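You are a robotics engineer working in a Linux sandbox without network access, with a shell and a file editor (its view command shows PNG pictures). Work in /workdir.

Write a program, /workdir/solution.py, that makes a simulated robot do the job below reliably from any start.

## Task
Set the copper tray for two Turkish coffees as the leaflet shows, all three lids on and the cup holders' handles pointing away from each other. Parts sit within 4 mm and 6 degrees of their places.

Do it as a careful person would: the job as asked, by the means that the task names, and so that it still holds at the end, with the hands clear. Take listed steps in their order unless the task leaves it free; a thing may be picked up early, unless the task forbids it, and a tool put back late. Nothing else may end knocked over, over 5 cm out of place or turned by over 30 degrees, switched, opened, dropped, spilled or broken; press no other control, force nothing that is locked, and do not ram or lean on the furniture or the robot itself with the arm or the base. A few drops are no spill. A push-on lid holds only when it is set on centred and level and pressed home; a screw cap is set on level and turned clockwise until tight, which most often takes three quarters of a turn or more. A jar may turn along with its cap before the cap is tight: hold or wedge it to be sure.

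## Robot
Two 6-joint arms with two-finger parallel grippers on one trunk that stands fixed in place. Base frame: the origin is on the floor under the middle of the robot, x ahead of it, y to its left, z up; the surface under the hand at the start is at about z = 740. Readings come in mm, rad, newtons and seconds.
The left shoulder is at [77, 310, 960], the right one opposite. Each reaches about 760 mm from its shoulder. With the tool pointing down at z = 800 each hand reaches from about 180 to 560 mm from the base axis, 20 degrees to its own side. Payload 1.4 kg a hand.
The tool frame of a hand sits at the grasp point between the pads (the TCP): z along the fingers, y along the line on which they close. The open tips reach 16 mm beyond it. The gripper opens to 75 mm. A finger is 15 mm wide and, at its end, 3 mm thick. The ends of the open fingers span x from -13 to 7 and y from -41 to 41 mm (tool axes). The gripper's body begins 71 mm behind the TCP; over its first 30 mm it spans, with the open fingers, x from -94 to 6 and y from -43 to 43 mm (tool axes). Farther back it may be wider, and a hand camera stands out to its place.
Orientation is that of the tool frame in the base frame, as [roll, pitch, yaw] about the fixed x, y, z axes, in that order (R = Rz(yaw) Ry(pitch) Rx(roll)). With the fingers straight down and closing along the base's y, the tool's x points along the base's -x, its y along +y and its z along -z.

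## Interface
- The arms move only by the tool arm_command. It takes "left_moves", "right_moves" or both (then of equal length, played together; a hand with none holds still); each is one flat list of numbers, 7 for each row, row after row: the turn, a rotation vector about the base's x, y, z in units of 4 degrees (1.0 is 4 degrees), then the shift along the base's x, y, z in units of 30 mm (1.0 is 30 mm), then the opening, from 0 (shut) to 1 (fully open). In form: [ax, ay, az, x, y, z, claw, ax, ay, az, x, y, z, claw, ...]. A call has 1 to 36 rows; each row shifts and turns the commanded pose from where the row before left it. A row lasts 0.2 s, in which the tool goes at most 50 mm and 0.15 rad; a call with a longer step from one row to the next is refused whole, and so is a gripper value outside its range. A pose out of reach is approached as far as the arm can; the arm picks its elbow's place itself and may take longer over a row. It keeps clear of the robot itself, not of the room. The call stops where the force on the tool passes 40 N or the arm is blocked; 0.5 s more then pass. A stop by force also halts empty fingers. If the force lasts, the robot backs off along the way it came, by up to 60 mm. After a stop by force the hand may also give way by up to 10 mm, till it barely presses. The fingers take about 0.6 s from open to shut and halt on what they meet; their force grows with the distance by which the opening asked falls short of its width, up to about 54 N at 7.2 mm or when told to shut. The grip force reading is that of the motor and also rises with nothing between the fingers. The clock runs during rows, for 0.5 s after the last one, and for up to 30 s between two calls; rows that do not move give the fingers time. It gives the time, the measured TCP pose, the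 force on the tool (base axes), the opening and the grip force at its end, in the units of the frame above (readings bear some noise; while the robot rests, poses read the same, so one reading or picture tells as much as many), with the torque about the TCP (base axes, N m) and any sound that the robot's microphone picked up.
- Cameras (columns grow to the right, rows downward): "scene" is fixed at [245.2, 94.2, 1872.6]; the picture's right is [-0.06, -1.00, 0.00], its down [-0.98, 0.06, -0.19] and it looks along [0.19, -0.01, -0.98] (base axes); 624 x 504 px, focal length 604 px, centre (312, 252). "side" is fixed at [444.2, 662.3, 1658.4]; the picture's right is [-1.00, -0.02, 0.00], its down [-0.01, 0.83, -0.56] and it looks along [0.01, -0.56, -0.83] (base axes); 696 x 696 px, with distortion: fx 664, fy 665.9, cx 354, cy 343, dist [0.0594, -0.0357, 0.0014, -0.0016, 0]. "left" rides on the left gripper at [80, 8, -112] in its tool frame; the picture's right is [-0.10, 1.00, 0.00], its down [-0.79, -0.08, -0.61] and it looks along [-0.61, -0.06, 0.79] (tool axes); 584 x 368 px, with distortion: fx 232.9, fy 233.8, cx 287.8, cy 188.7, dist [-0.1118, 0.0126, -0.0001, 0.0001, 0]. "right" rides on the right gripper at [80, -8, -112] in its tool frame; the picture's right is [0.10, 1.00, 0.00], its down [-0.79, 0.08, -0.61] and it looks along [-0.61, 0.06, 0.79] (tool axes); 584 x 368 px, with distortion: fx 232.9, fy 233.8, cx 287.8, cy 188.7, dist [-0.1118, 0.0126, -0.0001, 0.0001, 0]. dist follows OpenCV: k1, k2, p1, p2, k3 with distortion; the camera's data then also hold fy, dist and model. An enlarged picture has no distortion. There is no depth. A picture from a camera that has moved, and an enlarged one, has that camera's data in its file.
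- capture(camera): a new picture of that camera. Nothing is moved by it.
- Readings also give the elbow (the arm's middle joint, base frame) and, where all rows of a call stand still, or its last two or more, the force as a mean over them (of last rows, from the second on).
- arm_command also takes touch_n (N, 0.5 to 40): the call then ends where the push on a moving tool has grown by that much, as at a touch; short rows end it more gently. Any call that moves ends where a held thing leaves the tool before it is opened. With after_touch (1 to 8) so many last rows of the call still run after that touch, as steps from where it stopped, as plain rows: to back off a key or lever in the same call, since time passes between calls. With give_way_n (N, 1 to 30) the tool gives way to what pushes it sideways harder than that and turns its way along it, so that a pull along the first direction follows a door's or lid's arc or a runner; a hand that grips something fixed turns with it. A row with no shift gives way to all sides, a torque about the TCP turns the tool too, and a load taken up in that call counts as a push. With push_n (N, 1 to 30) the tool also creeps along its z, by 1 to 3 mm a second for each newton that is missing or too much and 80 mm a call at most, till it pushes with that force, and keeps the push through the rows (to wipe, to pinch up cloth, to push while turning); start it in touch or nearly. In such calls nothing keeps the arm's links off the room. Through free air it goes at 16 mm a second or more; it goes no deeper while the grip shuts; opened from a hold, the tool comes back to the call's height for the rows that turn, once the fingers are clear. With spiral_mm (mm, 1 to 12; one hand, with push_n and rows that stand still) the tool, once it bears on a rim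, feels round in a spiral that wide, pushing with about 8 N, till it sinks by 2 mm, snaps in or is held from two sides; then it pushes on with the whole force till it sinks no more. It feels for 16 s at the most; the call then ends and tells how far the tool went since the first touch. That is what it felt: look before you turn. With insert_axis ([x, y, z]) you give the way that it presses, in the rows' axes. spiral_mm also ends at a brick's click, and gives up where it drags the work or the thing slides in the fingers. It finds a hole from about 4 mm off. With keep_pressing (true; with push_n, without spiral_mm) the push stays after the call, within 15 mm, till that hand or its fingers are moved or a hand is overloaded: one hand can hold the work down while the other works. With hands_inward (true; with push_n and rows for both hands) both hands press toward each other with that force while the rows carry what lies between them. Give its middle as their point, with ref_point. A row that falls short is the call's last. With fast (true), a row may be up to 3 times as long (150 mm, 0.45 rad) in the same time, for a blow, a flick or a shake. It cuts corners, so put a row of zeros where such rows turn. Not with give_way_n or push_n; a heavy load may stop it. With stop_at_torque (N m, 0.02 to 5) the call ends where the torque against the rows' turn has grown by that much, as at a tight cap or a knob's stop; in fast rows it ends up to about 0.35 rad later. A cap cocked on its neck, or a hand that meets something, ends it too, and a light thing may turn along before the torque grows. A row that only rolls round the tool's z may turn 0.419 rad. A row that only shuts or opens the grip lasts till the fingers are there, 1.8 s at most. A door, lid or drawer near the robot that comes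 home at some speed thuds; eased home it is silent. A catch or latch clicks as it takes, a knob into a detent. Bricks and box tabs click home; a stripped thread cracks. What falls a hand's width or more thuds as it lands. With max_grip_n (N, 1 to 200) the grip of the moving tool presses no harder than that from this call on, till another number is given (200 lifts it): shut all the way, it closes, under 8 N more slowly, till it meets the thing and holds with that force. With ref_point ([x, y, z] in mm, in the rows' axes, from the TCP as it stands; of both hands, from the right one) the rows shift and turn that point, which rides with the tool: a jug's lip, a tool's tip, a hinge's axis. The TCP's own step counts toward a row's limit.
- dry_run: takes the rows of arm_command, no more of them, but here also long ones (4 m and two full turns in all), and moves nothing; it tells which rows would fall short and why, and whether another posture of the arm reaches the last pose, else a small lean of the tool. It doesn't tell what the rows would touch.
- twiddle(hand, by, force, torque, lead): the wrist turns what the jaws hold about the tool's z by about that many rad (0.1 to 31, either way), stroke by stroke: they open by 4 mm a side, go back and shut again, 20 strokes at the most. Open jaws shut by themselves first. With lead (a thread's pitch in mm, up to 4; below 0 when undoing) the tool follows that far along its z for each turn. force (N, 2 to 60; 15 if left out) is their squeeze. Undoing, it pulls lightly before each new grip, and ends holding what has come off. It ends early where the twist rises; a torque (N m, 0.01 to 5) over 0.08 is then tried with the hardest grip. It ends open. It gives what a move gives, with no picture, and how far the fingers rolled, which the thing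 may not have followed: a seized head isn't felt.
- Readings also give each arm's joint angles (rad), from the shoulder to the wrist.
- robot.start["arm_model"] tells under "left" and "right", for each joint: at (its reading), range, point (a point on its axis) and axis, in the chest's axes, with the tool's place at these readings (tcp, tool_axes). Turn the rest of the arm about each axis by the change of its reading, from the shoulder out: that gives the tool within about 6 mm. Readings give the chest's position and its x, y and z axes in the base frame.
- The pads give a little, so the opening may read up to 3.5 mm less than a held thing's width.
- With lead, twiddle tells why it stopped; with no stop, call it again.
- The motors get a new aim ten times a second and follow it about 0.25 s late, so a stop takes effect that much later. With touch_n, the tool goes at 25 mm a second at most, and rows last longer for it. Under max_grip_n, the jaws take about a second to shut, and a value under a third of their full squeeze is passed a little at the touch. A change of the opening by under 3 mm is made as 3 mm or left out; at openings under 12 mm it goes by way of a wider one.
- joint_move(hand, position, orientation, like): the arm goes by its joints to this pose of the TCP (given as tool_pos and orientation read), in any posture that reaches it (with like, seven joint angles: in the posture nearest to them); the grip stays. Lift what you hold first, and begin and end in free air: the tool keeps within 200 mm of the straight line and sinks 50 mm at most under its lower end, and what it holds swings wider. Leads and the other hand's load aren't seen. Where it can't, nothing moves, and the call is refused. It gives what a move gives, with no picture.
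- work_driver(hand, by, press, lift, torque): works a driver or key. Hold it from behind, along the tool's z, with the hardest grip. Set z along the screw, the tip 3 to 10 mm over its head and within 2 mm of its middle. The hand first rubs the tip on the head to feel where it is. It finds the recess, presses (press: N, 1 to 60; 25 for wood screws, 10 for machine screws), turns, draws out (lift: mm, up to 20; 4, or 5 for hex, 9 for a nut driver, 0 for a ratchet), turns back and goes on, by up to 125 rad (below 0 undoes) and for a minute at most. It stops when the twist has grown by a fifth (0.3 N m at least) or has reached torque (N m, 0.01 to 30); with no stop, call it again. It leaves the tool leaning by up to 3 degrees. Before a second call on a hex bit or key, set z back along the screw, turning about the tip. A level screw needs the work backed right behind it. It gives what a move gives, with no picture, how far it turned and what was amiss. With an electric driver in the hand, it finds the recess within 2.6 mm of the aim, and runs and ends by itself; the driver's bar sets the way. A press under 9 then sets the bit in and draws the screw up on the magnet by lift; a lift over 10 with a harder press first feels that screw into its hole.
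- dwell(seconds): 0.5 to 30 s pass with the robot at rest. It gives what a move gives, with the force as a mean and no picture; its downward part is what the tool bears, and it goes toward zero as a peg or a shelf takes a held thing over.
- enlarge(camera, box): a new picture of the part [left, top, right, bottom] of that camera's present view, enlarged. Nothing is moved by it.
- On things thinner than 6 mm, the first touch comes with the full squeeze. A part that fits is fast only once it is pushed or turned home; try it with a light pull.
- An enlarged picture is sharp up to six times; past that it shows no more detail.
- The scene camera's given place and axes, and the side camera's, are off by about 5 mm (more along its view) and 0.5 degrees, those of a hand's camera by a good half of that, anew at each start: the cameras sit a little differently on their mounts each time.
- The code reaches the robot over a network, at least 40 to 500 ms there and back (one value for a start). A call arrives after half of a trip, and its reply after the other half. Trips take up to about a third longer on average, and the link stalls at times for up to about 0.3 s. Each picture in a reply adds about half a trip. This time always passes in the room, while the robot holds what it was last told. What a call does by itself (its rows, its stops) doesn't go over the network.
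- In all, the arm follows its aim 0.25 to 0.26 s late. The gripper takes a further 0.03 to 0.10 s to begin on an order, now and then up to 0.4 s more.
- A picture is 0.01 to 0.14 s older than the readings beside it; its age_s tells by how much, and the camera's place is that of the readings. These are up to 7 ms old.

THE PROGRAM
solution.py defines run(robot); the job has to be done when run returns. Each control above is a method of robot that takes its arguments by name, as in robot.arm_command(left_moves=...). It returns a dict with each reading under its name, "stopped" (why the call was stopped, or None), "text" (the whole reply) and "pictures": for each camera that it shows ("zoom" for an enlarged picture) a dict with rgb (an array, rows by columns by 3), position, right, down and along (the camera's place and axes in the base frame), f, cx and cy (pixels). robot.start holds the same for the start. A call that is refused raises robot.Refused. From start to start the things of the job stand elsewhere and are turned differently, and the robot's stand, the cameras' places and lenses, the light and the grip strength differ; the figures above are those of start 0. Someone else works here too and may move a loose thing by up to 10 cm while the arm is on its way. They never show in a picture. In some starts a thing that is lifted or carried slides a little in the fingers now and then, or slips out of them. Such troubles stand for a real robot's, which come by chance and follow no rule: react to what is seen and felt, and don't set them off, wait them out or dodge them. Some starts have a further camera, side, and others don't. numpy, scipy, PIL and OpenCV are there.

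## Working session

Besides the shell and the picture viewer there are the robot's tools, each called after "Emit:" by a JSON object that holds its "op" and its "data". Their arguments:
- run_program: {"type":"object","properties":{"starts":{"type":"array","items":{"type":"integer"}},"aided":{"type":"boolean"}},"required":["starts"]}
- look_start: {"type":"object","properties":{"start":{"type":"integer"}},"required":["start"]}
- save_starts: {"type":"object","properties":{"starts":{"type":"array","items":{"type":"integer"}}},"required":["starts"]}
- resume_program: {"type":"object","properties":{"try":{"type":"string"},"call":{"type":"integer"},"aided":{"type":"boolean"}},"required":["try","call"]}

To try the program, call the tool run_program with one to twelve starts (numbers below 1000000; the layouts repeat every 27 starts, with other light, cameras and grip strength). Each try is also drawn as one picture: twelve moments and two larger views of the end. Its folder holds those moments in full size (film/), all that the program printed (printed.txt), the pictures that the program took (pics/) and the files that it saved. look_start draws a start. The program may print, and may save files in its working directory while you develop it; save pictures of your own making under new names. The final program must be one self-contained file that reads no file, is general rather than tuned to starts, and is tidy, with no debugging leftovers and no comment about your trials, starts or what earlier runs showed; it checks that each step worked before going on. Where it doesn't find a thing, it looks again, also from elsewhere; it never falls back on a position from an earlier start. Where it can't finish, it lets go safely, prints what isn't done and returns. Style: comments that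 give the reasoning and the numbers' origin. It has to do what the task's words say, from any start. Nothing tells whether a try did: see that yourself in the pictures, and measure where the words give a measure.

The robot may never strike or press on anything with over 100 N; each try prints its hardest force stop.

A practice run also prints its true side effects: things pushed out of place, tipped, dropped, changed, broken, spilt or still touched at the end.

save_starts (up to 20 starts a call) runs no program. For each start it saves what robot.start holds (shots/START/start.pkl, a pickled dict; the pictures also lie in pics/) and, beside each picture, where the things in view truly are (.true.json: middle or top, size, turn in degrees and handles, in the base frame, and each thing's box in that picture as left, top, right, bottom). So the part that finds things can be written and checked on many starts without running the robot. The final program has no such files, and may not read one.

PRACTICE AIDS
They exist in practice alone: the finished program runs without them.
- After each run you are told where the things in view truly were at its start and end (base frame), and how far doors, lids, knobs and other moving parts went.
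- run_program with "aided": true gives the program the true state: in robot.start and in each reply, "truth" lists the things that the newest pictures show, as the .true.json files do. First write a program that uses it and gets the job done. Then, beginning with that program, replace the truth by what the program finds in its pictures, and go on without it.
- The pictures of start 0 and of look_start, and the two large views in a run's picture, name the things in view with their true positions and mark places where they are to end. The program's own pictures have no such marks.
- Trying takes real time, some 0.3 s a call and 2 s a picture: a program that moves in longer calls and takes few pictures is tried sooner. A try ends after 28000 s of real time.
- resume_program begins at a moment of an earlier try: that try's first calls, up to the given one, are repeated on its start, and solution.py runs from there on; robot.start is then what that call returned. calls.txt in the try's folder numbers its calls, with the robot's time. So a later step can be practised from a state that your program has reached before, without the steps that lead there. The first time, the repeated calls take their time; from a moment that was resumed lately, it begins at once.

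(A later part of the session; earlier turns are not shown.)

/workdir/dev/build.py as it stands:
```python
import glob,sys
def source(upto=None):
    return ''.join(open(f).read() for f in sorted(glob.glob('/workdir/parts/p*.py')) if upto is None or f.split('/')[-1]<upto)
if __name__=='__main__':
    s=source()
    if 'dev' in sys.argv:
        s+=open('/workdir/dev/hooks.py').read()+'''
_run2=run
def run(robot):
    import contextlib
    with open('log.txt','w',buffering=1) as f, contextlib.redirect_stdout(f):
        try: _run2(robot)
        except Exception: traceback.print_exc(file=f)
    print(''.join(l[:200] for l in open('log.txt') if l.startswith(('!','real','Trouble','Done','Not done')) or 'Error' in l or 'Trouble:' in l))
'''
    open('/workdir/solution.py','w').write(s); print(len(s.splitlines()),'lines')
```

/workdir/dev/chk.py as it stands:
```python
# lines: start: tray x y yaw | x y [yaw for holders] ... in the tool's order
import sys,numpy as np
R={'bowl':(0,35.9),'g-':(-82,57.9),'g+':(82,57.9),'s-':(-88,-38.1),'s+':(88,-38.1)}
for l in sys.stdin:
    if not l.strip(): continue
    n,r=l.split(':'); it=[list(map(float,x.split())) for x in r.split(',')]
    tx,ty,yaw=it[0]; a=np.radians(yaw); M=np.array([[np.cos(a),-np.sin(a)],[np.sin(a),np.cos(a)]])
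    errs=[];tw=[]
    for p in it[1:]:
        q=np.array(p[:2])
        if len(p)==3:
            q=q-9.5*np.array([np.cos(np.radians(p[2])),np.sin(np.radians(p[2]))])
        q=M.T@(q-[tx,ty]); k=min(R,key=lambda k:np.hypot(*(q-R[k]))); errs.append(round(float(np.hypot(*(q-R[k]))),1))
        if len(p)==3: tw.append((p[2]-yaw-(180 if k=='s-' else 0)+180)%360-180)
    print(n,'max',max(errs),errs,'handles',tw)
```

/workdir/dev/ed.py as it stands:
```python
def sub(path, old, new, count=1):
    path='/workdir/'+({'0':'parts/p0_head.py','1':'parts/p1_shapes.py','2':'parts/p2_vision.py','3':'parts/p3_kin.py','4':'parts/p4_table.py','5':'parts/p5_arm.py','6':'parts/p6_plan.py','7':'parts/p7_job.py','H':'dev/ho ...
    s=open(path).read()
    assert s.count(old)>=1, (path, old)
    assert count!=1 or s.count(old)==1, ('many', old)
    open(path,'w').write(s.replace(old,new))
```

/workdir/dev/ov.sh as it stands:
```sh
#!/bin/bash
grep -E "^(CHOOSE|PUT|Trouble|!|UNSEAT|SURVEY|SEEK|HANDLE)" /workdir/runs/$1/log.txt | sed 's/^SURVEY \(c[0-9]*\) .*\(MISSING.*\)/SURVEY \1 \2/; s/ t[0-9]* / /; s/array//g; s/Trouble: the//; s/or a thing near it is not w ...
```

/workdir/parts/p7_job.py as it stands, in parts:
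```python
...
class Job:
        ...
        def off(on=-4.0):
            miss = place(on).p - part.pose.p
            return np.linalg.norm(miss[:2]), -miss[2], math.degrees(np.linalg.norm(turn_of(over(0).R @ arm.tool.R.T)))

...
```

```bash
cd /workdir && cat parts/p5_arm.py
```

```text
# ------------------------------------------------------------------ moving an arm

class Trouble(Exception):
    """A step didn't work.  The table is then looked over anew, and the step is tried again."""


OPEN = 75.0
# Friction holds each joint till its command leads by this much (rad), as small steps show.
LEAD = np.array([0.0045, 0.016, 0.007, 0.008, 0.007, 0.006])
SWING = (1.2, 1.2, -1.0, -1.0, 0.8, 0.8, -0.6, -0.6, 0.4, 0.0)       # shares of that lead, row by row
# What no offset explains of the tool's true place; it is new after 150 mm of travel.
WANDER = spread_of(1.5, 1.5, 0.35, 0.35)


class Arm:
    """An arm, with a running estimate (a Kalman filter) of where its tool truly is.  The state
    is the six joints' offsets, a shift against the map, and a small rest that wanders."""

    def __init__(self, robot, side):
        self.robot, self.side, self.name = robot, side, 'left' if side > 0 else 'right'
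        self.state = np.zeros(15)
        self.forget()
        self.held, self.grip = None, None            # the held part, and its pose in the tool's frame
        self.source = None                           # the tool's pose at the grasp, and the height under the part
        self.busy_with = None                        # the shape of the part that the fingers are near
        self.failures = []                           # the tool's poses at mishaps that came in a row
        self.read = self.aim = self.reading(robot.start)
        self.note(robot.start)
        self.mount = self.read.inverse() * View(robot.start['pictures'][self.name]).pose
        self.opening, self.parked, self.calibrated = OPEN, False, False
        self.heading, self.sag = np.zeros(6), np.zeros(6)      # each joint's last way, and its steady miss

    def forget(self):
        self.doubt = block_diag(np.eye(6) * math.radians(2) ** 2, np.diag([8.0, 8.0, 3.0]) ** 2, WANDER)
        self.aligned = False

    def reading(self, reply):
        return Pose(reply[self.name + '_tool_pos'],
                    Rotation.from_euler('xyz', reply[self.name + '_orientation']).as_matrix())

    def note(self, reply):
        before, self.read, self.gap = self.read, self.reading(reply), reply[self.name + '_finger_gap']
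        self.q = joints_for(self.read.p, self.read.R, self.side)[0]
        way = np.linalg.norm(self.read.p - before.p) + 150 * np.linalg.norm(turn_of(self.read.R @ before.R.T))
        kept = np.r_[np.ones(9), np.full(6, math.exp(-way / 150))]
        self.state *= kept
        self.doubt *= np.outer(kept, kept)
        self.doubt[9:, 9:] += (1 - kept[-1] ** 2 + 0.1 * min(way, 1)) * WANDER      # with the gears' play
        self.update()

    def tool_at(self, q):
        pose = chain(q + self.state[:6], self.side)[0]
        return Pose(pose.p + self.state[6:9] + self.state[9:12], turn(self.state[12:]) @ pose.R)

    def joints(self, p, R):
        """The readings at which the tool is truly at these poses, and their slack."""
        return joints_for(p - self.state[6:9] - self.state[9:12], turn(-self.state[12:]) @ R,
                          self.side, self.state[:6])

    def update(self):
        self.tool = self.tool_at(self.q)
        if self.held:
            self.held.pose = self.tool * self.grip

    @property
    def hand(self):
        return Thing(HandShape(self.gap), self.tool)

    def jacobian(self):
        """How the tool shifts and turns with each number of the state."""
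        pose, points, axes = chain(self.q + self.state[:6], self.side)
        return np.c_[np.c_[np.cross(axes, pose.p - points), axes].T, np.eye(6)[:, :3], np.eye(6)]

    def freedom(self, members):
        J = self.jacobian()
        return Freedom(members, self.tool.p, J @ self.doubt @ J.T)

    def learn(self, freedom):
        """Takes over what a fit has found out about the tool's place."""
        gain = self.doubt @ self.jacobian().T @ np.linalg.inv(freedom.covariance)
        self.state += gain @ freedom.moved
        self.doubt -= gain @ (freedom.covariance - freedom.left_over) @ gain.T
        # The joints act on the tool not quite linearly; the rest takes up the difference.
        tool, found = self.tool_at(self.q), freedom.members[0].pose
        self.state[9:] += np.r_[found.p - tool.p, turn_of(found.R @ tool.R.T)]
        self.update()

    def play(self, aims, **options):
        """Commands these poses, one row each."""
        rows, self.parked = [], False
        for aim in aims:
            shift, angle = aim.p - self.aim.p, turn_of(aim.R @ self.aim.R.T)
            n = 1 + int(max(np.linalg.norm(shift) / 49, np.linalg.norm(angle) / 0.148))    # a row's limits
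            # The robot rounds each row to 0.1 mm and 0.01 degrees, which must not add up.
            shift, degrees = np.round(shift / n, 1), np.round(np.degrees(angle) / n, 2)
            rows += [[*degrees / 4, *shift / 30, self.opening / OPEN]] * n
            self.aim = Pose(self.aim.p + n * shift, turn(n * np.radians(degrees)) @ self.aim.R)
        for first in range(0, len(rows), 36):
            moves = {self.name + '_moves': np.ravel(rows[first:first + 36]).tolist()}
            reply = self.robot.arm_command(**moves, **options)
            self.note(reply)
            if reply['stopped'] or 'out of reach' in reply['text']:      # either drops the rows that are left
                self.aim, self.heading = self.read, np.zeros(6)
                raise Trouble(f"the {self.name} arm was stopped: {reply['stopped'] or 'out of reach'}")
        if np.linalg.norm(self.read.p - self.aim.p) > 45 or np.linalg.norm(turn_of(self.read.R @ self.aim.R.T)) > 0.2:
            self.aim, self.heading = self.read, np.zeros(6)
            raise Trouble(f'the {self.name} arm does not follow')

    def aim_for(self, q):
        return chain(np.clip(q, LOW + 0.02, HIGH - 0.02), self.side)[0]

    def follow(self, path, learn=True):
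        """Goes through joint readings, one row each; every joint is led by its friction."""
        aims, last = [], self.q
        for q in path:
            self.heading = np.clip(self.heading + (q - last) / 0.0015, -1, 1)
            aims.append(self.aim_for(q + self.sag + self.heading * LEAD))
            last = q
        self.play(aims + aims[-1:])
        if learn:
            self.sag = np.clip(self.sag + 0.35 * (last - self.q), -0.03, 0.03)

    def line(self, goal, speed, learn=True):
        """Takes the tool straight to a true pose."""
        self.follow(self.readings_for(eased([self.tool, goal], speed)), learn)

    def within_reach(self, pose, pivot):
        """The pose, leaned about the pivot by up to 4 degrees if it is too far off.  That saves the arm 16 mm."""
        across = unit(np.cross(pose.p - shoulder(self.side), UP))
        poses = [pose.turned(turn(angle * across), pivot) for angle in np.radians(np.arange(0, 4.1, 0.5))]
        slack = self.joints(np.array([pose.p for pose in poses]), np.array([pose.R for pose in poses]))[1]
        return poses[np.argmax(np.minimum(slack, 0))]

    def readings_for(self, poses):
        """The elbow stays bent by 0.25 rad: stretched, it may flip over, and its friction reads as a great force."""
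        q = self.joints(np.array([pose.p for pose in poses]), np.array([pose.R for pose in poses]))[0]
        q[:, 1:4] += np.outer(np.maximum(STRAIGHT + 0.25 - q[:, 2], 0), [-0.5, 1, -0.5])
        return np.clip(q, LOW + 0.01, HIGH - 0.01)

    def trim(self, point, goal, R=None):
        """Brings a point that rides with the tool level to a goal a few mm away, and the tool about
        to the axes R.  Shoulder and elbow stay: they stick and then jump by 3 mm.  The other joints'
        aims swing round their goals less and less, which leaves them there whatever their friction."""
        own, R, short = self.tool.into(point), self.tool.R if R is None else R, np.zeros(6)
        weights, free, kept = np.array([1, 1, 0.1, 20, 20, 20]), [0, 3, 4, 5], self.q[1:3] + self.sag[1:3] / 2
        for _ in range(4):
            point = self.tool.out(own)
            miss = np.r_[(goal - point)[:2], 0, turn_of(R @ self.tool.R.T)] * weights
            J = self.jacobian()[:, :6]
            J[:3] += np.cross(J[3:].T, point - self.tool.p).T
            J *= weights[:, None]
            step = np.zeros(6)
            step[free] = np.linalg.lstsq(J[:, free], miss * min(1, 6 / (np.linalg.norm(miss) + 1e-9)), rcond=None)[0]
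            step *= np.abs(step) * np.linalg.norm(J, axis=0) > 0.3
            if np.linalg.norm(J @ step) < 0.6:
                break
            q, self.heading = self.q + step, np.zeros(6)
            q[1:3] = kept
            self.play([self.aim_for(q + short + share * LEAD * np.sign(step)) for share in SWING])
            short = (short + 0.4 * (q - self.q)) * (step != 0)         # a load holds a joint back

    def anchor(self):
        """Rows only add to the commanded pose, which a stop leaves unknown by several mm.  A move by
        the joints sets it outright.  For free air only."""
        self.note(self.robot.joint_move(hand=self.name, position=self.aim.p.tolist(),
                                        orientation=Rotation.from_matrix(self.aim.R).as_euler('xyz').tolist(),
                                        like=np.insert(self.q, 2, 0).tolist()))

    def fingers(self, opening, **options):
        self.opening = min(opening, OPEN)
        self.play([self.aim] * 2, **options)

    def calibrate(self):
        """The camera sits up to 13 mm off its stated place.  The open fingers show where."""
        picture = self.robot.enlarge(camera=self.name, box=[197, 110, 387, 230])['pictures']['zoom']
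        view, hand, found = View(picture), Thing(HandShape(self.gap), Pose()), []
        for along in (-5, 0, 5, 10):
            for aside in (-3, 3):
                view.pose = self.mount.shifted(along * self.mount.axis + [0, aside, 0])
                fit([view], [hand], [Freedom([view], view.pose.p, spread_of(6, 6, 0.3, 0.3))],
                    [6, 3, 1.5, 0.8, 0.6], step=1.5)
                found.append((hand.score, view.pose))
        score, mount = max(found, key=lambda f: f[0])
        if score > 0.6:
            self.mount = mount
        return score > 0.6

    def views(self, point, half):
        """An enlarged picture round the point and a wide one, from where the camera truly is."""
        wide = View(self.robot.capture(camera=self.name)['pictures'][self.name], self.tool * self.mount)
        return [enlarged(self.robot, self.name, wide, point, half), wide]


def eased(poses, speed):
    """Poses for rows along a chain of poses that gather speed and lose it again.  speed is
    in mm a row; a turn counts by the way of a point 250 mm from its axis."""
    steps = [max(np.linalg.norm(b.p - a.p), 250 * np.linalg.norm(turn_of(b.R @ a.R.T)), 1e-6)
             for a, b in zip(poses, poses[1:])]
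    way = np.r_[0, np.cumsum(steps)]
    n = 1 + int(way[-1] / speed + min(2, way[-1] / 10))
    pace = np.minimum(np.minimum(np.arange(1, n + 1), np.arange(n, 0, -1)), 3)
    rows = []
    for at in np.interp(np.cumsum(pace) / pace.sum() * way[-1], way, np.arange(len(way))):
        k = min(int(at), len(steps) - 1)
        a, b = poses[k:k + 2]
        rows.append(Pose(a.p + (at - k) * (b.p - a.p), turn((at - k) * turn_of(b.R @ a.R.T)) @ a.R))
    return rows
```

```bash
cd /workdir && python - <<'E'
import sys; sys.path.insert(0,'dev')
from ed import sub
sub(7,"""            if ahead.any() and off(0)[0] > 1.2:
""","""            if not (relay or seat.below) and off(0)[0] > 1.2:      # a foot that is on its ring slides into it
""")
E
python dev/build.py dev && python -c "import solution"
```

```text
2275 lines
```

Emit:
{"op": "run_program", "data": {"starts": [107,108,109,110,111,112,113], "aided": true}}

```text
start 107: the program ran to its end; ended at 936 s after 684 calls; force stops 0; side effects: none; picture: runs/048_start107/film.png
truly, at the start (base frame, mm): copper coffee tray middle [513.0, -40.0, 747.0], turned 12.0 degrees; metal saucer middle [432.0, 219.0, 756.0], turned -90.0 degrees; cup holder middle [452.0, 455.0, 761.0], turned -150.0 degrees; porcelain cup middle [524.0, 209.0, 770.0], turned -90.0 degrees; small cup lid middle [543.0, 340.0, 770.0], turned 147.0 degrees; small water glass middle [644.0, 352.0, 784.0], turned -176.0 degrees; metal saucer middle [410.0, -254.0, 756.0], turned 10.0 degrees; cup holder middle [429.0, -429.0, 769.0], turned 71.0 degrees; porcelain cup middle [532.0, -267.0, 770.0], turned -86.0 degrees; small cup lid middle [533.0, -339.0, 770.0], turned 179.0 degrees; small water glass middle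 [643.0, -483.0, 760.0], turned -167.0 degrees; footed sweet bowl middle [621.0, 232.0, 770.0], turned -11.0 degrees; large sweet lid middle [625.0, -265.0, 776.0], turned -86.0 degrees; cup board middle [520.0, 264.0, 744.0], turned -90.0 degrees; sweets board middle [531.0, -322.0, 744.0], turned -86.0 degrees; teal t-shirt middle [666.0, 511.0, 771.0], its own corners (two of the hem, then the upper outer ends) [[700.0, 483.0, 742.0], [642.0, 494.0, 741.0], [580.0, 479.0, 741.0], [714.0, 548.0, 741.0]], the middle of its top edge [609.0, 526.0, 762.0], 20% lying open
truly, at the end (base frame, mm): copper coffee tray middle [513.0, -40.0, 747.0], turned 12.0 degrees; metal saucer middle [607.0, -59.0, 752.0], turned -100.0 degrees; cup holder middle [424.0, -95.0, 769.0], turned -169.0 degrees; porcelain cup middle [434.0, -94.0, 784.0], turned 156.0 degrees; small cup lid middle [434.0, -95.0, 823.0], turned 74.0 degrees; small water glass middle [422.0, 2.0, 780.0], turned 113.0 degrees; metal saucer middle [434.0, -94.0, 752.0], turned 38.0 degrees; cup holder middle [616.0, -57.0, 769.0], turned 12.0 degrees; porcelain cup middle [607.0, -59.0, 784.0], turned -175.0 degrees; small cup lid middle [606.0, -59.0, 823.0], turned -178.0 degrees; small water glass middle [582.0, 33.0, 780.0], turned 146.0 degrees; footed sweet bowl middle [505.0, -5.0, 766.0], turned 1.0 degrees; large sweet lid middle [504.0, -5.0, 810.0], turned -75.0 degrees
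Done: the tray is set.
real time 1292.3010346889496

start 108: the program ran to its end; ended at 1073 s after 760 calls; force stops 0; side effects: none; picture: runs/048_start108/film.png
truly, at the start (base frame, mm): copper coffee tray middle [455.0, 69.0, 747.0], turned -179.0 degrees; metal saucer middle [441.0, 249.0, 756.0], turned -80.0 degrees; cup holder middle [423.0, 426.0, 769.0], turned 4.0 degrees; porcelain cup middle [550.0, 300.0, 770.0], turned -90.0 degrees; small cup lid middle [583.0, 441.0, 770.0], turned 106.0 degrees; small water glass middle [675.0, 380.0, 784.0], turned -8.0 degrees; metal saucer middle [403.0, -143.0, 756.0], turned 60.0 degrees; cup holder middle [445.0, -317.0, 769.0], turned -20.0 degrees; porcelain cup middle [535.0, -188.0, 770.0], turned 24.0 degrees; small cup lid middle [543.0, -266.0, 770.0], turned -88.0 degrees; small water glass middle [649.0, -373.0, 760.0], turned -178.0 degrees; footed sweet bowl middle [643.0, 305.0, 770.0], turned -90.0 degrees; large sweet lid middle [632.0, -158.0, 776.0], turned -88.0 degrees; cup board middle [545.0, 355.0, 744.0], turned -90.0 degrees; sweets board middle [536.0, -211.0, 744.0], turned -88.0 degrees
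truly, at the end (base frame, mm): copper coffee tray middle [455.0, 69.0, 747.0], turned -179.0 degrees; metal saucer middle [365.0, 106.0, 752.0], turned -45.0 degrees; cup holder middle [551.0, 109.0, 769.0], turned 2.0 degrees; porcelain cup middle [541.0, 108.0, 784.0], turned 41.0 degrees; small cup lid middle [542.0, 108.0, 823.0], turned 106.0 degrees; small water glass middle [375.0, 10.0, 780.0], turned -142.0 degrees; metal saucer middle [542.0, 108.0, 752.0], turned 85.0 degrees; cup holder middle [357.0, 105.0, 769.0], turned -178.0 degrees; porcelain cup middle [367.0, 106.0, 784.0], turned 103.0 degrees; small cup lid middle [367.0, 106.0, 823.0], turned 147.0 degrees; small water glass middle [538.0, 13.0, 780.0], turned 2.0 degrees; footed sweet bowl middle [456.0, 34.0, 766.0], turned 140.0 degrees; large sweet lid middle [455.0, 34.0, 810.0], turned -104.0 degrees
Trouble: the left arm was stopped: stopped in row 7 (left hand): the held thing left the tool; the commanded pose is now the measured one
Done: the tray is set.
real time 1587.9874787330627

start 109: the program ran to its end; ended at 1070 s after 740 calls; force stops 0; side effects: none; picture: runs/048_start109/film.png
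truly, at the start (base frame, mm): copper coffee tray middle [496.0, 87.0, 747.0], turned 12.0 degrees; metal saucer middle [448.0, 319.0, 756.0], turned -88.0 degrees; cup holder middle [404.0, 504.0, 759.0], turned 175.0 degrees; porcelain cup middle [557.0, 325.0, 770.0], turned -177.0 degrees; small cup lid middle [535.0, 393.0, 770.0], turned -171.0 degrees; small water glass middle [660.0, 403.0, 784.0], turned 14.0 degrees; metal saucer middle [404.0, -139.0, 756.0], turned 46.0 degrees; cup holder middle [402.0, -286.0, 769.0], turned 152.0 degrees; porcelain cup middle [550.0, -170.0, 770.0], turned -90.0 degrees; small cup lid middle [553.0, -270.0, 770.0], turned -173.0 degrees; small water glass middle [664.0, -320.0, 784.0], turned -163.0 degrees; footed sweet bowl middle [634.0, 320.0, 770.0], turned -88.0 degrees; large sweet lid middle [625.0, -94.0, 772.0], turned -74.0 degrees; cup board middle [535.0, 367.0, 744.0], turned -88.0 degrees; sweets board middle [545.0, -225.0, 744.0], turned -90.0 degrees
truly, at the end (base frame, mm): copper coffee tray middle [496.0, 87.0, 747.0], turned 12.0 degrees; metal saucer middle [591.0, 67.0, 752.0], turned -96.0 degrees; cup holder middle [600.0, 69.0, 769.0], turned 12.0 degrees; porcelain cup middle [590.0, 66.0, 784.0], turned 75.0 degrees; small cup lid middle [589.0, 66.0, 823.0], turned 84.0 degrees; small water glass middle [564.0, 159.0, 780.0], turned 23.0 degrees; metal saucer middle [418.0, 31.0, 752.0], turned 67.0 degrees; cup holder middle [409.0, 30.0, 769.0], turned -166.0 degrees; porcelain cup middle [417.0, 32.0, 784.0], turned 147.0 degrees; small cup lid middle [417.0, 32.0, 823.0], turned 138.0 degrees; small water glass middle [403.0, 127.0, 780.0], turned -170.0 degrees; footed sweet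 bowl middle [490.0, 122.0, 766.0], turned -77.0 degrees; large sweet lid middle [490.0, 122.0, 810.0], turned -81.0 degrees
Trouble: the glass or a thing near it is not where it was
Done: the tray is set.
real time 1594.628059387207

start 110: the program ran to its end; ended at 859 s after 653 calls; force stops 0; side effects: none; picture: runs/048_start110/film.png
truly, at the start (base frame, mm): copper coffee tray middle [465.0, 99.0, 747.0], turned -173.0 degrees; metal saucer middle [457.0, 310.0, 756.0], turned -90.0 degrees; cup holder middle [457.0, 433.0, 769.0], turned -37.0 degrees; porcelain cup middle [550.0, 300.0, 770.0], turned -90.0 degrees; small cup lid middle [570.0, 451.0, 770.0], turned 7.0 degrees; small water glass middle [675.0, 408.0, 784.0], turned 74.0 degrees; metal saucer middle [410.0, -197.0, 756.0], turned 17.0 degrees; cup holder middle [420.0, -303.0, 769.0], turned -88.0 degrees; porcelain cup middle [520.0, -190.0, 770.0], turned -84.0 degrees; small cup lid middle [543.0, -325.0, 770.0], turned 131.0 degrees; small water glass middle [624.0, -290.0, 784.0], turned -84.0 degrees; footed sweet bowl middle [625.0, 331.0, 770.0], turned -165.0 degrees; large sweet lid middle [597.0, -204.0, 776.0], turned 17.0 degrees; sweets board middle [521.0, -245.0, 744.0], turned -84.0 degrees; cup board middle [545.0, 355.0, 744.0], turned -90.0 degrees
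truly, at the end (base frame, mm): copper coffee tray middle [465.0, 99.0, 747.0], turned -173.0 degrees; metal saucer middle [548.0, 147.0, 752.0], turned -146.0 degrees; cup holder middle [556.0, 149.0, 769.0], turned 7.0 degrees; porcelain cup middle [547.0, 147.0, 784.0], turned 42.0 degrees; small cup lid middle [547.0, 148.0, 823.0], turned -166.0 degrees; small water glass middle [553.0, 52.0, 780.0], turned 0.0 degrees; metal saucer middle [374.0, 126.0, 752.0], turned 119.0 degrees; cup holder middle [365.0, 125.0, 769.0], turned -174.0 degrees; porcelain cup middle [375.0, 126.0, 784.0], turned -37.0 degrees; small cup lid middle [374.0, 126.0, 823.0], turned -132.0 degrees; small water glass middle [391.0, 32.0, 780.0], turned -98.0 degrees; footed sweet bowl middle [468.0, 63.0, 766.0], turned 112.0 degrees; large sweet lid middle [468.0, 63.0, 810.0], turned 60.0 degrees
Done: the tray is set.
real time 1187.006781578064

start 111: the program ran to its end; ended at 1134 s after 768 calls; force stops 0; side effects: none; picture: runs/048_start111/film.png
truly, at the start (base frame, mm): copper coffee tray middle [520.0, 67.0, 747.0], turned -90.0 degrees; metal saucer middle [420.0, 291.0, 756.0], turned -94.0 degrees; cup holder middle [400.0, 426.0, 769.0], turned -134.0 degrees; porcelain cup middle [523.0, 309.0, 770.0], turned -92.0 degrees; small cup lid middle [530.0, 390.0, 770.0], turned -98.0 degrees; small water glass middle [616.0, 438.0, 784.0], turned -63.0 degrees; metal saucer middle [394.0, -190.0, 754.0], turned 72.0 degrees; cup holder middle [404.0, -333.0, 769.0], turned -112.0 degrees; porcelain cup middle [518.0, -199.0, 770.0], turned 171.0 degrees; small cup lid middle [590.0, -314.0, 770.0], turned 104.0 degrees; small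 water glass middle [666.0, -266.0, 784.0], turned -164.0 degrees; footed sweet bowl middle [616.0, 311.0, 770.0], turned -92.0 degrees; large sweet lid middle [639.0, -145.0, 776.0], turned -149.0 degrees; cup board middle [520.0, 364.0, 744.0], turned -92.0 degrees; sweets board middle [545.0, -225.0, 744.0], turned -90.0 degrees
truly, at the end (base frame, mm): copper coffee tray middle [523.0, 62.0, 747.0], turned -89.0 degrees; metal saucer middle [484.0, 151.0, 752.0], turned -90.0 degrees; cup holder middle [484.0, 160.0, 769.0], turned 91.0 degrees; porcelain cup middle [485.0, 151.0, 784.0], turned 100.0 degrees; small cup lid middle [485.0, 150.0, 823.0], turned -126.0 degrees; small water glass middle [580.0, 144.0, 780.0], turned -117.0 degrees; metal saucer middle [488.0, -27.0, 752.0], turned 135.0 degrees; cup holder middle [487.0, -36.0, 769.0], turned -90.0 degrees; porcelain cup middle [486.0, -26.0, 784.0], turned -114.0 degrees; small cup lid middle [486.0, -27.0, 823.0], turned 135.0 degrees; small water glass middle [583.0, -18.0, 780.0], turned 158.0 degrees; footed sweet bowl middle [559.0, 64.0, 766.0], turned -155.0 degrees; large sweet lid middle [559.0, 63.0, 810.0], turned -125.0 degrees
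Done: the tray is set.
real time 1641.2904903888702

start 112: the program ran to its end; ended at 864 s after 617 calls; force stops 0; side effects: none; picture: runs/048_start112/film.png
truly, at the start (base frame, mm): copper coffee tray middle [505.0, 165.0, 747.0], turned -90.0 degrees; metal saucer middle [437.0, 395.0, 756.0], turned -161.0 degrees; cup holder middle [330.0, 521.0, 761.0], turned 171.0 degrees; porcelain cup middle [552.0, 363.0, 770.0], turned -28.0 degrees; small cup lid middle [486.0, 537.0, 770.0], turned -55.0 degrees; small water glass middle [663.0, 464.0, 784.0], turned -64.0 degrees; metal saucer middle [453.0, -45.0, 756.0], turned 89.0 degrees; cup holder middle [417.0, -191.0, 769.0], turned 91.0 degrees; porcelain cup middle [550.0, -70.0, 770.0], turned -90.0 degrees; small cup lid middle [558.0, -232.0, 770.0], turned 149.0 degrees; small water glass middle [660.0, -193.0, 784.0], turned -6.0 degrees; footed sweet bowl middle [637.0, 377.0, 770.0], turned 96.0 degrees; large sweet lid middle [643.0, -75.0, 776.0], turned -90.0 degrees; cup board middle [545.0, 455.0, 744.0], turned -90.0 degrees
truly, at the end (base frame, mm): copper coffee tray middle [505.0, 165.0, 747.0], turned -90.0 degrees; metal saucer middle [467.0, 254.0, 752.0], turned -140.0 degrees; cup holder middle [468.0, 264.0, 769.0], turned 90.0 degrees; porcelain cup middle [468.0, 254.0, 784.0], turned 107.0 degrees; small cup lid middle [468.0, 254.0, 823.0], turned 76.0 degrees; small water glass middle [563.0, 246.0, 780.0], turned -143.0 degrees; metal saucer middle [467.0, 76.0, 752.0], turned 57.0 degrees; cup holder middle [467.0, 68.0, 769.0], turned -89.0 degrees; porcelain cup middle [468.0, 78.0, 784.0], turned -21.0 degrees; small cup lid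 middle [468.0, 77.0, 823.0], turned 143.0 degrees; small water glass middle [562.0, 83.0, 780.0], turned -1.0 degrees; footed sweet bowl middle [540.0, 164.0, 766.0], turned 13.0 degrees; large sweet lid middle [540.0, 164.0, 810.0], turned -41.0 degrees
Done: the tray is set.
real time 1227.6317505836487

start 113: the program ran to its end; ended at 1342 s after 870 calls; force stops 0; side effects: none; picture: runs/048_start113/film.png
truly, at the start (base frame, mm): copper coffee tray middle [471.0, 13.0, 747.0], turned 21.0 degrees; metal saucer middle [406.0, 241.0, 756.0], turned -122.0 degrees; cup holder middle [449.0, 484.0, 761.0], turned -110.0 degrees; porcelain cup middle [551.0, 296.0, 770.0], turned -89.0 degrees; small cup lid middle [559.0, 391.0, 770.0], turned 173.0 degrees; small water glass middle [638.0, 340.0, 784.0], turned 151.0 degrees; metal saucer middle [398.0, -215.0, 756.0], turned -91.0 degrees; cup holder middle [422.0, -370.0, 769.0], turned 85.0 degrees; porcelain cup middle [551.0, -184.0, 770.0], turned -31.0 degrees; small cup lid middle [573.0, -368.0, 770.0], turned -3.0 degrees; small water glass middle [506.0, -326.0, 784.0], turned -101.0 degrees; footed sweet bowl middle [643.0, 255.0, 770.0], turned -90.0 degrees; large sweet lid middle [643.0, -225.0, 776.0], turned -90.0 degrees; sweets board middle [545.0, -275.0, 744.0], turned -90.0 degrees; cup board middle [545.0, 305.0, 744.0], turned -90.0 degrees; teal t-shirt middle [666.0, 561.0, 771.0], its own corners (two of the hem, then the upper outer ends) [[700.0, 533.0, 742.0], [642.0, 544.0, 741.0], [580.0, 529.0, 741.0], [714.0, 598.0, 741.0]], the middle of its top edge [609.0, 576.0, 762.0], 20% lying open
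truly, at the end (base frame, mm): copper coffee tray middle [471.0, 13.0, 747.0], turned 21.0 degrees; metal saucer middle [402.0, -53.0, 752.0], turned 155.0 degrees; cup holder middle [393.0, -56.0, 769.0], turned -159.0 degrees; porcelain cup middle [567.0, 9.0, 784.0], turned -78.0 degrees; small cup lid middle [566.0, 9.0, 823.0], turned 110.0 degrees; small water glass middle [527.0, 95.0, 780.0], turned 172.0 degrees; metal saucer middle [568.0, 8.0, 752.0], turned -159.0 degrees; cup holder middle [576.0, 11.0, 769.0], turned 21.0 degrees; porcelain cup middle [402.0, -53.0, 784.0], turned 165.0 degrees; small cup lid middle [402.0, -53.0, 823.0], turned -162.0 degrees; small water glass middle [375.0, 37.0, 780.0], turned 152.0 degrees; footed sweet bowl middle [457.0, 46.0, 766.0], turned -69.0 degrees; large sweet lid middle [457.0, 46.0, 810.0], turned -49.0 degrees
Trouble: the left arm was stopped: stopped in row 6 (left hand): the held thing left the tool; the commanded pose is now the measured one
Trouble: the cup lid or a thing near it is not where it was
Done: the tray is set.
real time 1888.765888929367
```

```bash
cd /workdir && python dev/chk.py <<'E'
107: 513 -40 12, 607 -59, 424 -95 -169, 434 -94, 434 -95, 422 2, 434 -94, 616 -57 12, 607 -59, 606 -59, 582 33, 505 -5, 504 -5
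108: 455 69 -179, 365 106, 551 109 2, 541 108, 542 108, 375 10, 542 108, 357 105 -178, 367 106, 367 106, 538 13, 456 34, 455 34
109: 496 87 12, 591 67, 600 69 12, 590 66, 589 66, 564 159, 418 31, 409 30 -166, 417 32, 417 32, 403 127, 490 122, 490 122
110: 465 99 -173, 548 147, 556 149 7, 547 147, 547 148, 553 52, 374 126, 365 125 -174, 375 126, 374 126, 391 32, 468 63, 468 63
111: 523 62 -89, 484 151, 484 160 91, 485 151, 485 150, 580 144, 488 -27, 487 -36 -90, 486 -26, 486 -27, 583 -18, 559 64, 559 63
112: 505 165 -90, 467 254, 468 264 90, 468 254, 468 254, 563 246, 467 76, 467 68 -89, 468 78, 468 77, 562 83, 540 164, 540 164
113: 471 13 21, 402 -53, 393 -56 -159, 567 9, 566 9, 527 95, 568 8, 576 11 21, 402 -53, 402 -53, 375 37, 457 46, 457 46
E
grep -E '^      =' runs/048_start111/log.txt | sed 's/.*tray \(\[.*\] [-0-9.]*\) view.*/\1/' | uniq -c; bash dev/ov.sh 048_start111 . 60 140; bash dev/ov.sh 048_start113 'Trouble' 30 140
```

```text
107 max 2.8 [0.0, 2.8, 1.8, 1.0, 2.7, 1.8, 0.3, 0.0, 1.0, 1.1, 0.5, 1.5] handles [-1.0, 0.0]
108 max 1.5 [1.4, 0.8, 1.5, 0.7, 1.0, 0.7, 0.3, 0.8, 0.8, 0.5, 1.0, 1.1] handles [1.0, 1.0]
109 max 2.3 [1.4, 1.2, 2.0, 2.3, 1.7, 0.5, 0.9, 1.0, 1.0, 0.9, 1.5, 1.5] handles [0.0, 2.0]
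110 max 2.0 [0.6, 1.2, 0.9, 0.8, 0.7, 1.0, 1.4, 2.0, 1.0, 0.6, 1.4, 1.4] handles [0.0, -1.0]
111 max 2.3 [1.8, 1.4, 2.3, 1.8, 1.1, 1.6, 0.6, 0.8, 0.6, 1.2, 1.4, 0.4] handles [0.0, -1.0]
112 max 1.9 [1.0, 1.9, 1.5, 1.5, 1.0, 1.0, 0.5, 1.5, 1.1, 0.9, 1.3, 1.3] handles [0.0, 1.0]
113 max 1.6 [1.2, 1.6, 0.2, 0.8, 1.5, 1.5, 1.4, 1.2, 1.2, 1.5, 1.2, 1.2] handles [0.0, 0.0]
     49 [520.  67.] -90.0
      2 [521.  66.] -90.0
      2 [521.  66.] -89.0
      1 [521.  65.] -89.0
      3 [522.  64.] -89.0
      1 [523.  63.] -89.0
     57 [523.  62.] -89.0
SURVEY c25 MISSING []
CHOOSE c25 bowl [620.8 303.7 770.1] left cost 0.9 lean 22 bowl None
CHOOSE c32 bowl [620.8 303.7 770.1] left cost 0.5 lean 22 bowl None
PUT c78 bowl ok [-0.2 0.5 -0. ] tilt 0.0 score 0.76 yaw 0.0
CHOOSE c84 bowl lid [ 646.3 -149.8 772.4] right cost 1.7 lean 37 bowl None
CHOOSE c91 bowl lid [ 646.3 -149.8 772.4] right cost 1.5 lean 37 bowl None
PUT c159 bowl lid ok [1.9 1. 0. ] tilt 0.0 score 0.77 yaw 0.0
UNSEAT bowl lid bowl 0.80/144 aside 1.8 twist 0.0 tilt 6.6
CHOOSE c165 bowl lid [561.3 62.1 810.6] left cost 0.5 lean 22 bowl None
PUT c209 bowl lid ok [ 0.3 -0.4 -0. ] tilt 0.0 score 0.80 yaw 0.0
CHOOSE c215 glass [620. 429.6 784.3] left cost 1.0 lean 30 glass- None
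PUT c256 glass ok [ 0.4 -2.1 0. ] tilt 0.0 score 0.60 yaw 0.0
CHOOSE c256 glass [ 671.9 -270.4 784.3] right cost 1.5 lean 38 glass+ None
PUT c293 glass ok [-0.9 0.2 -0. ] tilt 0.0 score 0.70 yaw 0.0
CHOOSE c301 saucer [ 400.6 -195.1 754.7] left cost 4.1 lean 54 saucer+ None
PUT c412 saucer ok [ 1.4 -2.2 -0. ] tilt 0.0 score 0.66 yaw 0.0
CHOOSE c412 saucer [425.8 284.1 752.2] left cost 4.5 lean 54 saucer- None
PUT c459 saucer ok [1.2 1.2 0. ] tilt 0.0 score 0.61 yaw 0.0
CHOOSE c471 holder [411. 423.1 769.5] left cost 0.0 lean 0 saucer- None
PUT c501 holder ok [-0.2 0. -0. ] tilt 0.0 score 0.71 yaw -0.0
CHOOSE c501 holder [ 414.8 -329.3 765.7] right cost 0.0 lean 1 saucer+ None
PUT c545 holder ok [-0.2 0.5 -0. ] tilt 0.0 score 0.72 yaw -0.3
CHOOSE c559 cup [528. 300.9 770.9] left cost 1.5 lean 0 saucer- None
PUT c595 cup ok [-0.6 -0.6 0. ] tilt 0.0 score 0.77 yaw 0.0
CHOOSE c595 cup [ 524.2 -203.9 770.9] right cost 1.5 lean 0 saucer+ None
PUT c640 cup ok [ 0.2 0.6 -0. ] tilt 0.0 score 0.71 yaw 0.0
CHOOSE c655 cup lid [534.2 381.5 770.7] left cost 0.0 lean 0 saucer- None
PUT c696 cup lid ok [-0.4 -1.6 0. ] tilt 0.0 score 0.83 yaw 0.0
CHOOSE c696 cup lid [ 598. -319.2 766.8] right cost 0.2 lean 7 saucer+ None
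PUT c756 cup lid ok [-1.7 -1.1 -0. ] tilt 0.0 score 0.78 yaw 0.0
```

```bash
cd /workdir && awk '/^CHOOSE c91/,/^CHOOSE c165/' runs/048_start111/log.txt | grep -E '^      =|^   L|fingers|UNSEAT|PUT' | cut -c1-200 | sed 's/ tray \[.*view/ view/; s/eye \[[^|]*|//' ; cat dev/sh.py; cat dev/dumps.py
```

```text
   L16 c94  bowl lid[-0.4  0.5  2.6][-1.1  0.8  0. ] | tray:0.57/335 glass:0.59/102 cup:0.60/6 bowl lid:0.81/142
   L17 c97  bowl lid[-0.4  0.8  0.6][-0.7  0.4  0. ] | tray:0.53/331 glass:0.64/90 cup:0.78/22 bowl lid:0.80/139
   L18 c100  bowl lid[-0.2  0.1  0.2][ 0.7 -0.4 -0. ] | tray:0.57/324 glass:0.66/67 cup:0.64/17 bowl lid:0.83/138
   fingers 0 gap 10.9
   L19 c108  bowl lid[-0.6 -0.8 -3.4][-1.8  1.4  0.5] | tray:0.55/331 glass:0.61/71 cup:0.73/16 bowl lid:0.80/115
   L20 c111  bowl[ 0.5 -0.3  0. ][ 0.  0. -0.] bowl lid[-0.2  0.1 -0.1][-1.   0.5  0.1] | tray:0.71/190 bowl:0.75/102 bowl lid:0.82/115
      = bowl est[-1.2 -0.3 26. ] T0.0 true[-1.   0.1 26. ] T0 ; bowl lid est[  3.6  -1.  105. ] T1.9 true[  5.   -2.9 105. ] T3 view [-0.4  0.7 -0.6]
   L21 c114  bowl[ 0. -0. -0.][ 0. -0.  0.] bowl lid[-0.1  0.   0.1][-0.4  0.5  0. ] | tray:0.73/213 bowl:0.74/93 bowl lid:0.80/117
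      = bowl est[-1.1 -0.3 26. ] T0.0 true[-1.   0.1 26. ] T0 ; bowl lid est[-3.  -0.1 78.9] T0.4 true[-2.  -1.9 80. ] T4 view [-0.4  0.8 -0.5]
   L22 c118  bowl[-0. -0. -0.][ 0.  0. -0.] bowl lid[-0.  -0.   0.2][-0.   1.3 -0. ] | tray:0.72/213 bowl:0.78/92 bowl lid:0.78/114
      = bowl est[-1.1 -0.3 26. ] T0.0 true[-1.   0.1 26. ] T0 ; bowl lid est[-2.1 -1.3 78.3] T1.8 true[-1.  -1.9 79. ] T4 view [-0.4  0.8 -0.5]
   L23 c121  bowl[-0.  -0.1 -0. ][ 0. -0.  0.] bowl lid[-0.  -0.  -0.1][-0.3 -0.1 -0. ] | tray:0.71/221 bowl:0.73/92 bowl lid:0.78/112
      = bowl est[-1.1 -0.3 26. ] T0.0 true[-1.   0.1 26. ] T0 ; bowl lid est[ 0.4  0.  76.3] T0.6 true[ 1.  -0.9 77. ] T6 view [-0.4  0.8 -0.5]
   L24 c126  bowl[0.1 0.1 0. ][-0.  0. -0.] bowl lid[ 0.  -0.1 -0. ][ 0.   1.6 -0.1] | tray:0.70/215 bowl:0.73/93 bowl lid:0.80/100
      = bowl est[-1.2 -0.2 26. ] T0.0 true[-1.  -0.9 26. ] T1 ; bowl lid est[-2.4  0.7 73.2] T1.2 true[-2.   0.1 74. ] T6 view [-0.4  0.8 -0.5]
   L25 c129  bowl[-0.2 -0.2 -0. ][ 0. -0. -0.] bowl lid[-0.  -0.1 -0. ][-0.3  1.4 -0.1] | tray:0.69/222 bowl:0.78/92 bowl lid:0.81/113
      = bowl est[-1.  -0.4 26. ] T0.0 true[-1.  -0.9 26. ] T0 ; bowl lid est[-0.8 -0.3 73.9] T1.6 true[-1.   0.1 74. ] T7 view [-0.4  0.8 -0.5]
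   L26 c134  bowl[-0.1 -0.1 -0. ][ 0.  0. -0.] bowl lid[0.  0.1 0.3][ 0.  -1.4  0.1] | tray:0.69/206 bowl:0.76/96 bowl lid:0.81/115
      = bowl est[-0.9 -0.6 26. ] T0.0 true[-1.  -0.9 26. ] T0 ; bowl lid est[-1.9 -0.4 79.6] T1.5 true[-1.  -0.9 80. ] T9 view [-0.4  0.8 -0.5]
   L27 c140  bowl[-0.1  0.  -0. ][ 0.  0. -0.] bowl lid[ 0.1 -0.  -0.2][ 0.1  0.3 -0.1] | tray:0.70/216 bowl:0.75/96 bowl lid:0.80/114
      = bowl est[-1.  -0.6 26. ] T0.0 true[-1.  -0.9 26. ] T0 ; bowl lid est[-1.5 -2.9 78.3] T0.6 true[-1.  -3.9 79. ] T8 view [-0.4  0.8 -0.5]
   L28 c147  bowl[0.2 0.1 0. ][-0.  0.  0.] bowl lid[-0.  0. -0.][-0.3  1.3  0. ] | tray:0.68/220 bowl:0.71/93 bowl lid:0.80/96
      = bowl est[-1.1 -0.5 26. ] T0.0 true[-1.   0.1 26. ] T0 ; bowl lid est[-1.8 -0.  72.6] T0.8 true[-1.   0.1 73. ] T9 view [-0.4  0.8 -0.4]
   L29 c152  bowl[ 0.3 -0.1  0. ][0. 0. 0.] bowl lid[ 0.1 -0.   0. ][-0.2  0.7 -0. ] | tray:0.67/223 bowl:0.72/92 bowl lid:0.82/94
      = bowl est[-1.1 -0.2 26. ] T0.0 true[-1.   0.1 26. ] T0 ; bowl lid est[-0.2 -0.3 72.9] T1.3 true[ 0.   0.1 73. ] T8 view [-0.4  0.8 -0.4]
   fingers 25.799999999999997 gap 26.0
   L30 c156  bowl lid[-0.9  1.7 -0.5][-1.7  0.4  0. ] bowl[0.4 0.3 0. ][ 0.  0. -0.] | tray:0.69/188 bowl lid:0.79/118 bowl:0.74/89
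      = bowl lid est[-1.  -0.5 72.4] T1.9 true[-1.   0.1 73. ] T7 ; bowl est[-1.3  0.2 26. ] T0.0 true[-1.   0.1 26. ] T0 view [-0.4  0.8 -0.4]
   L31 c159  bowl lid[1.6 0.9 0. ][-0. -0.  0.] | tray:0.67/148 bowl lid:0.77/130 bowl:0.73/81
      = bowl lid est[-2.4  2.  70.7] T0.0 true[-1.   0.1 73. ] T7 view [-0.4  0.8 -0.5]
PUT c159 bowl lid ok [1.9 1.  0. ] tilt 0.0 score 0.77 yaw 0.0
UNSEAT bowl lid bowl 0.80/144 aside 1.8 twist 0.0 tilt 6.6
import sys,glob,cv2,numpy as np
d=sorted(glob.glob(f'/workdir/runs/{sys.argv[1]}*'))[-1]; half='h' in sys.argv
ns=[a for a in sys.argv[2:] if a!='h']
ims=[cv2.imread(f'{d}/dbg/{int(n):03d}.jpg') for n in ns]
for n,i in zip(ns,ims): cv2.putText(i,n,(4,18),0,.6,(255,0,255),2)
if half:
    ims=[i[:,:584] for i in ims]; ims+=[0*ims[0]]*(len(ims)%2); ims=[np.hstack(ims[k:k+2]) for k in range(0,len(ims),2)]
cv2.imwrite('/workdir/pics/a.png',np.vstack(ims))
from core import *
SH={s.name:s for s in list(PARTS)+[TRAY]}
TN={v:k for k,v in NAMES.items()}
def load(f):
    d=pickle.load(open(f,'rb'))
    d['V']=[View(dict(rgb=cv2.imdecode(v['png'],1),f=v['f'][0],fy=v['f'][1],cx=v['c'][0],cy=v['c'][1],dist=v['dist'],right=v['R'][:,0],down=v['R'][:,1],along=v['R'][:,2],position=v['p']),Pose(v['p'],v['R'])) for v in d['views']]
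    d['T']=[]
    for t in d['things']:
        th=Thing(SH[t['name']],Pose(t['p'],t['R'])); th.flat=t['flat']; th.info=t; th.score=t['score']; d['T'].append(th)
    d['hand']=Thing(HandShape(d['gap']),Pose(*d['tool']))
    return d
def truth_of(d,th):
    c=[t for t in d['truth'] or [] if t['name']==TN[th.shape]]
    if not c: return None,None
    def mid(t):
        p=np.array(t['centre'],float)
        return p-9.5*about_z(math.radians(t['yaw']))[:,0]*(th.shape is HOLDER)
    t=min(c,key=lambda t:np.linalg.norm(mid(t)-th.middle))
    return (mid(t),t) if np.linalg.norm(mid(t)-th.middle)<22 else (None,None)
```

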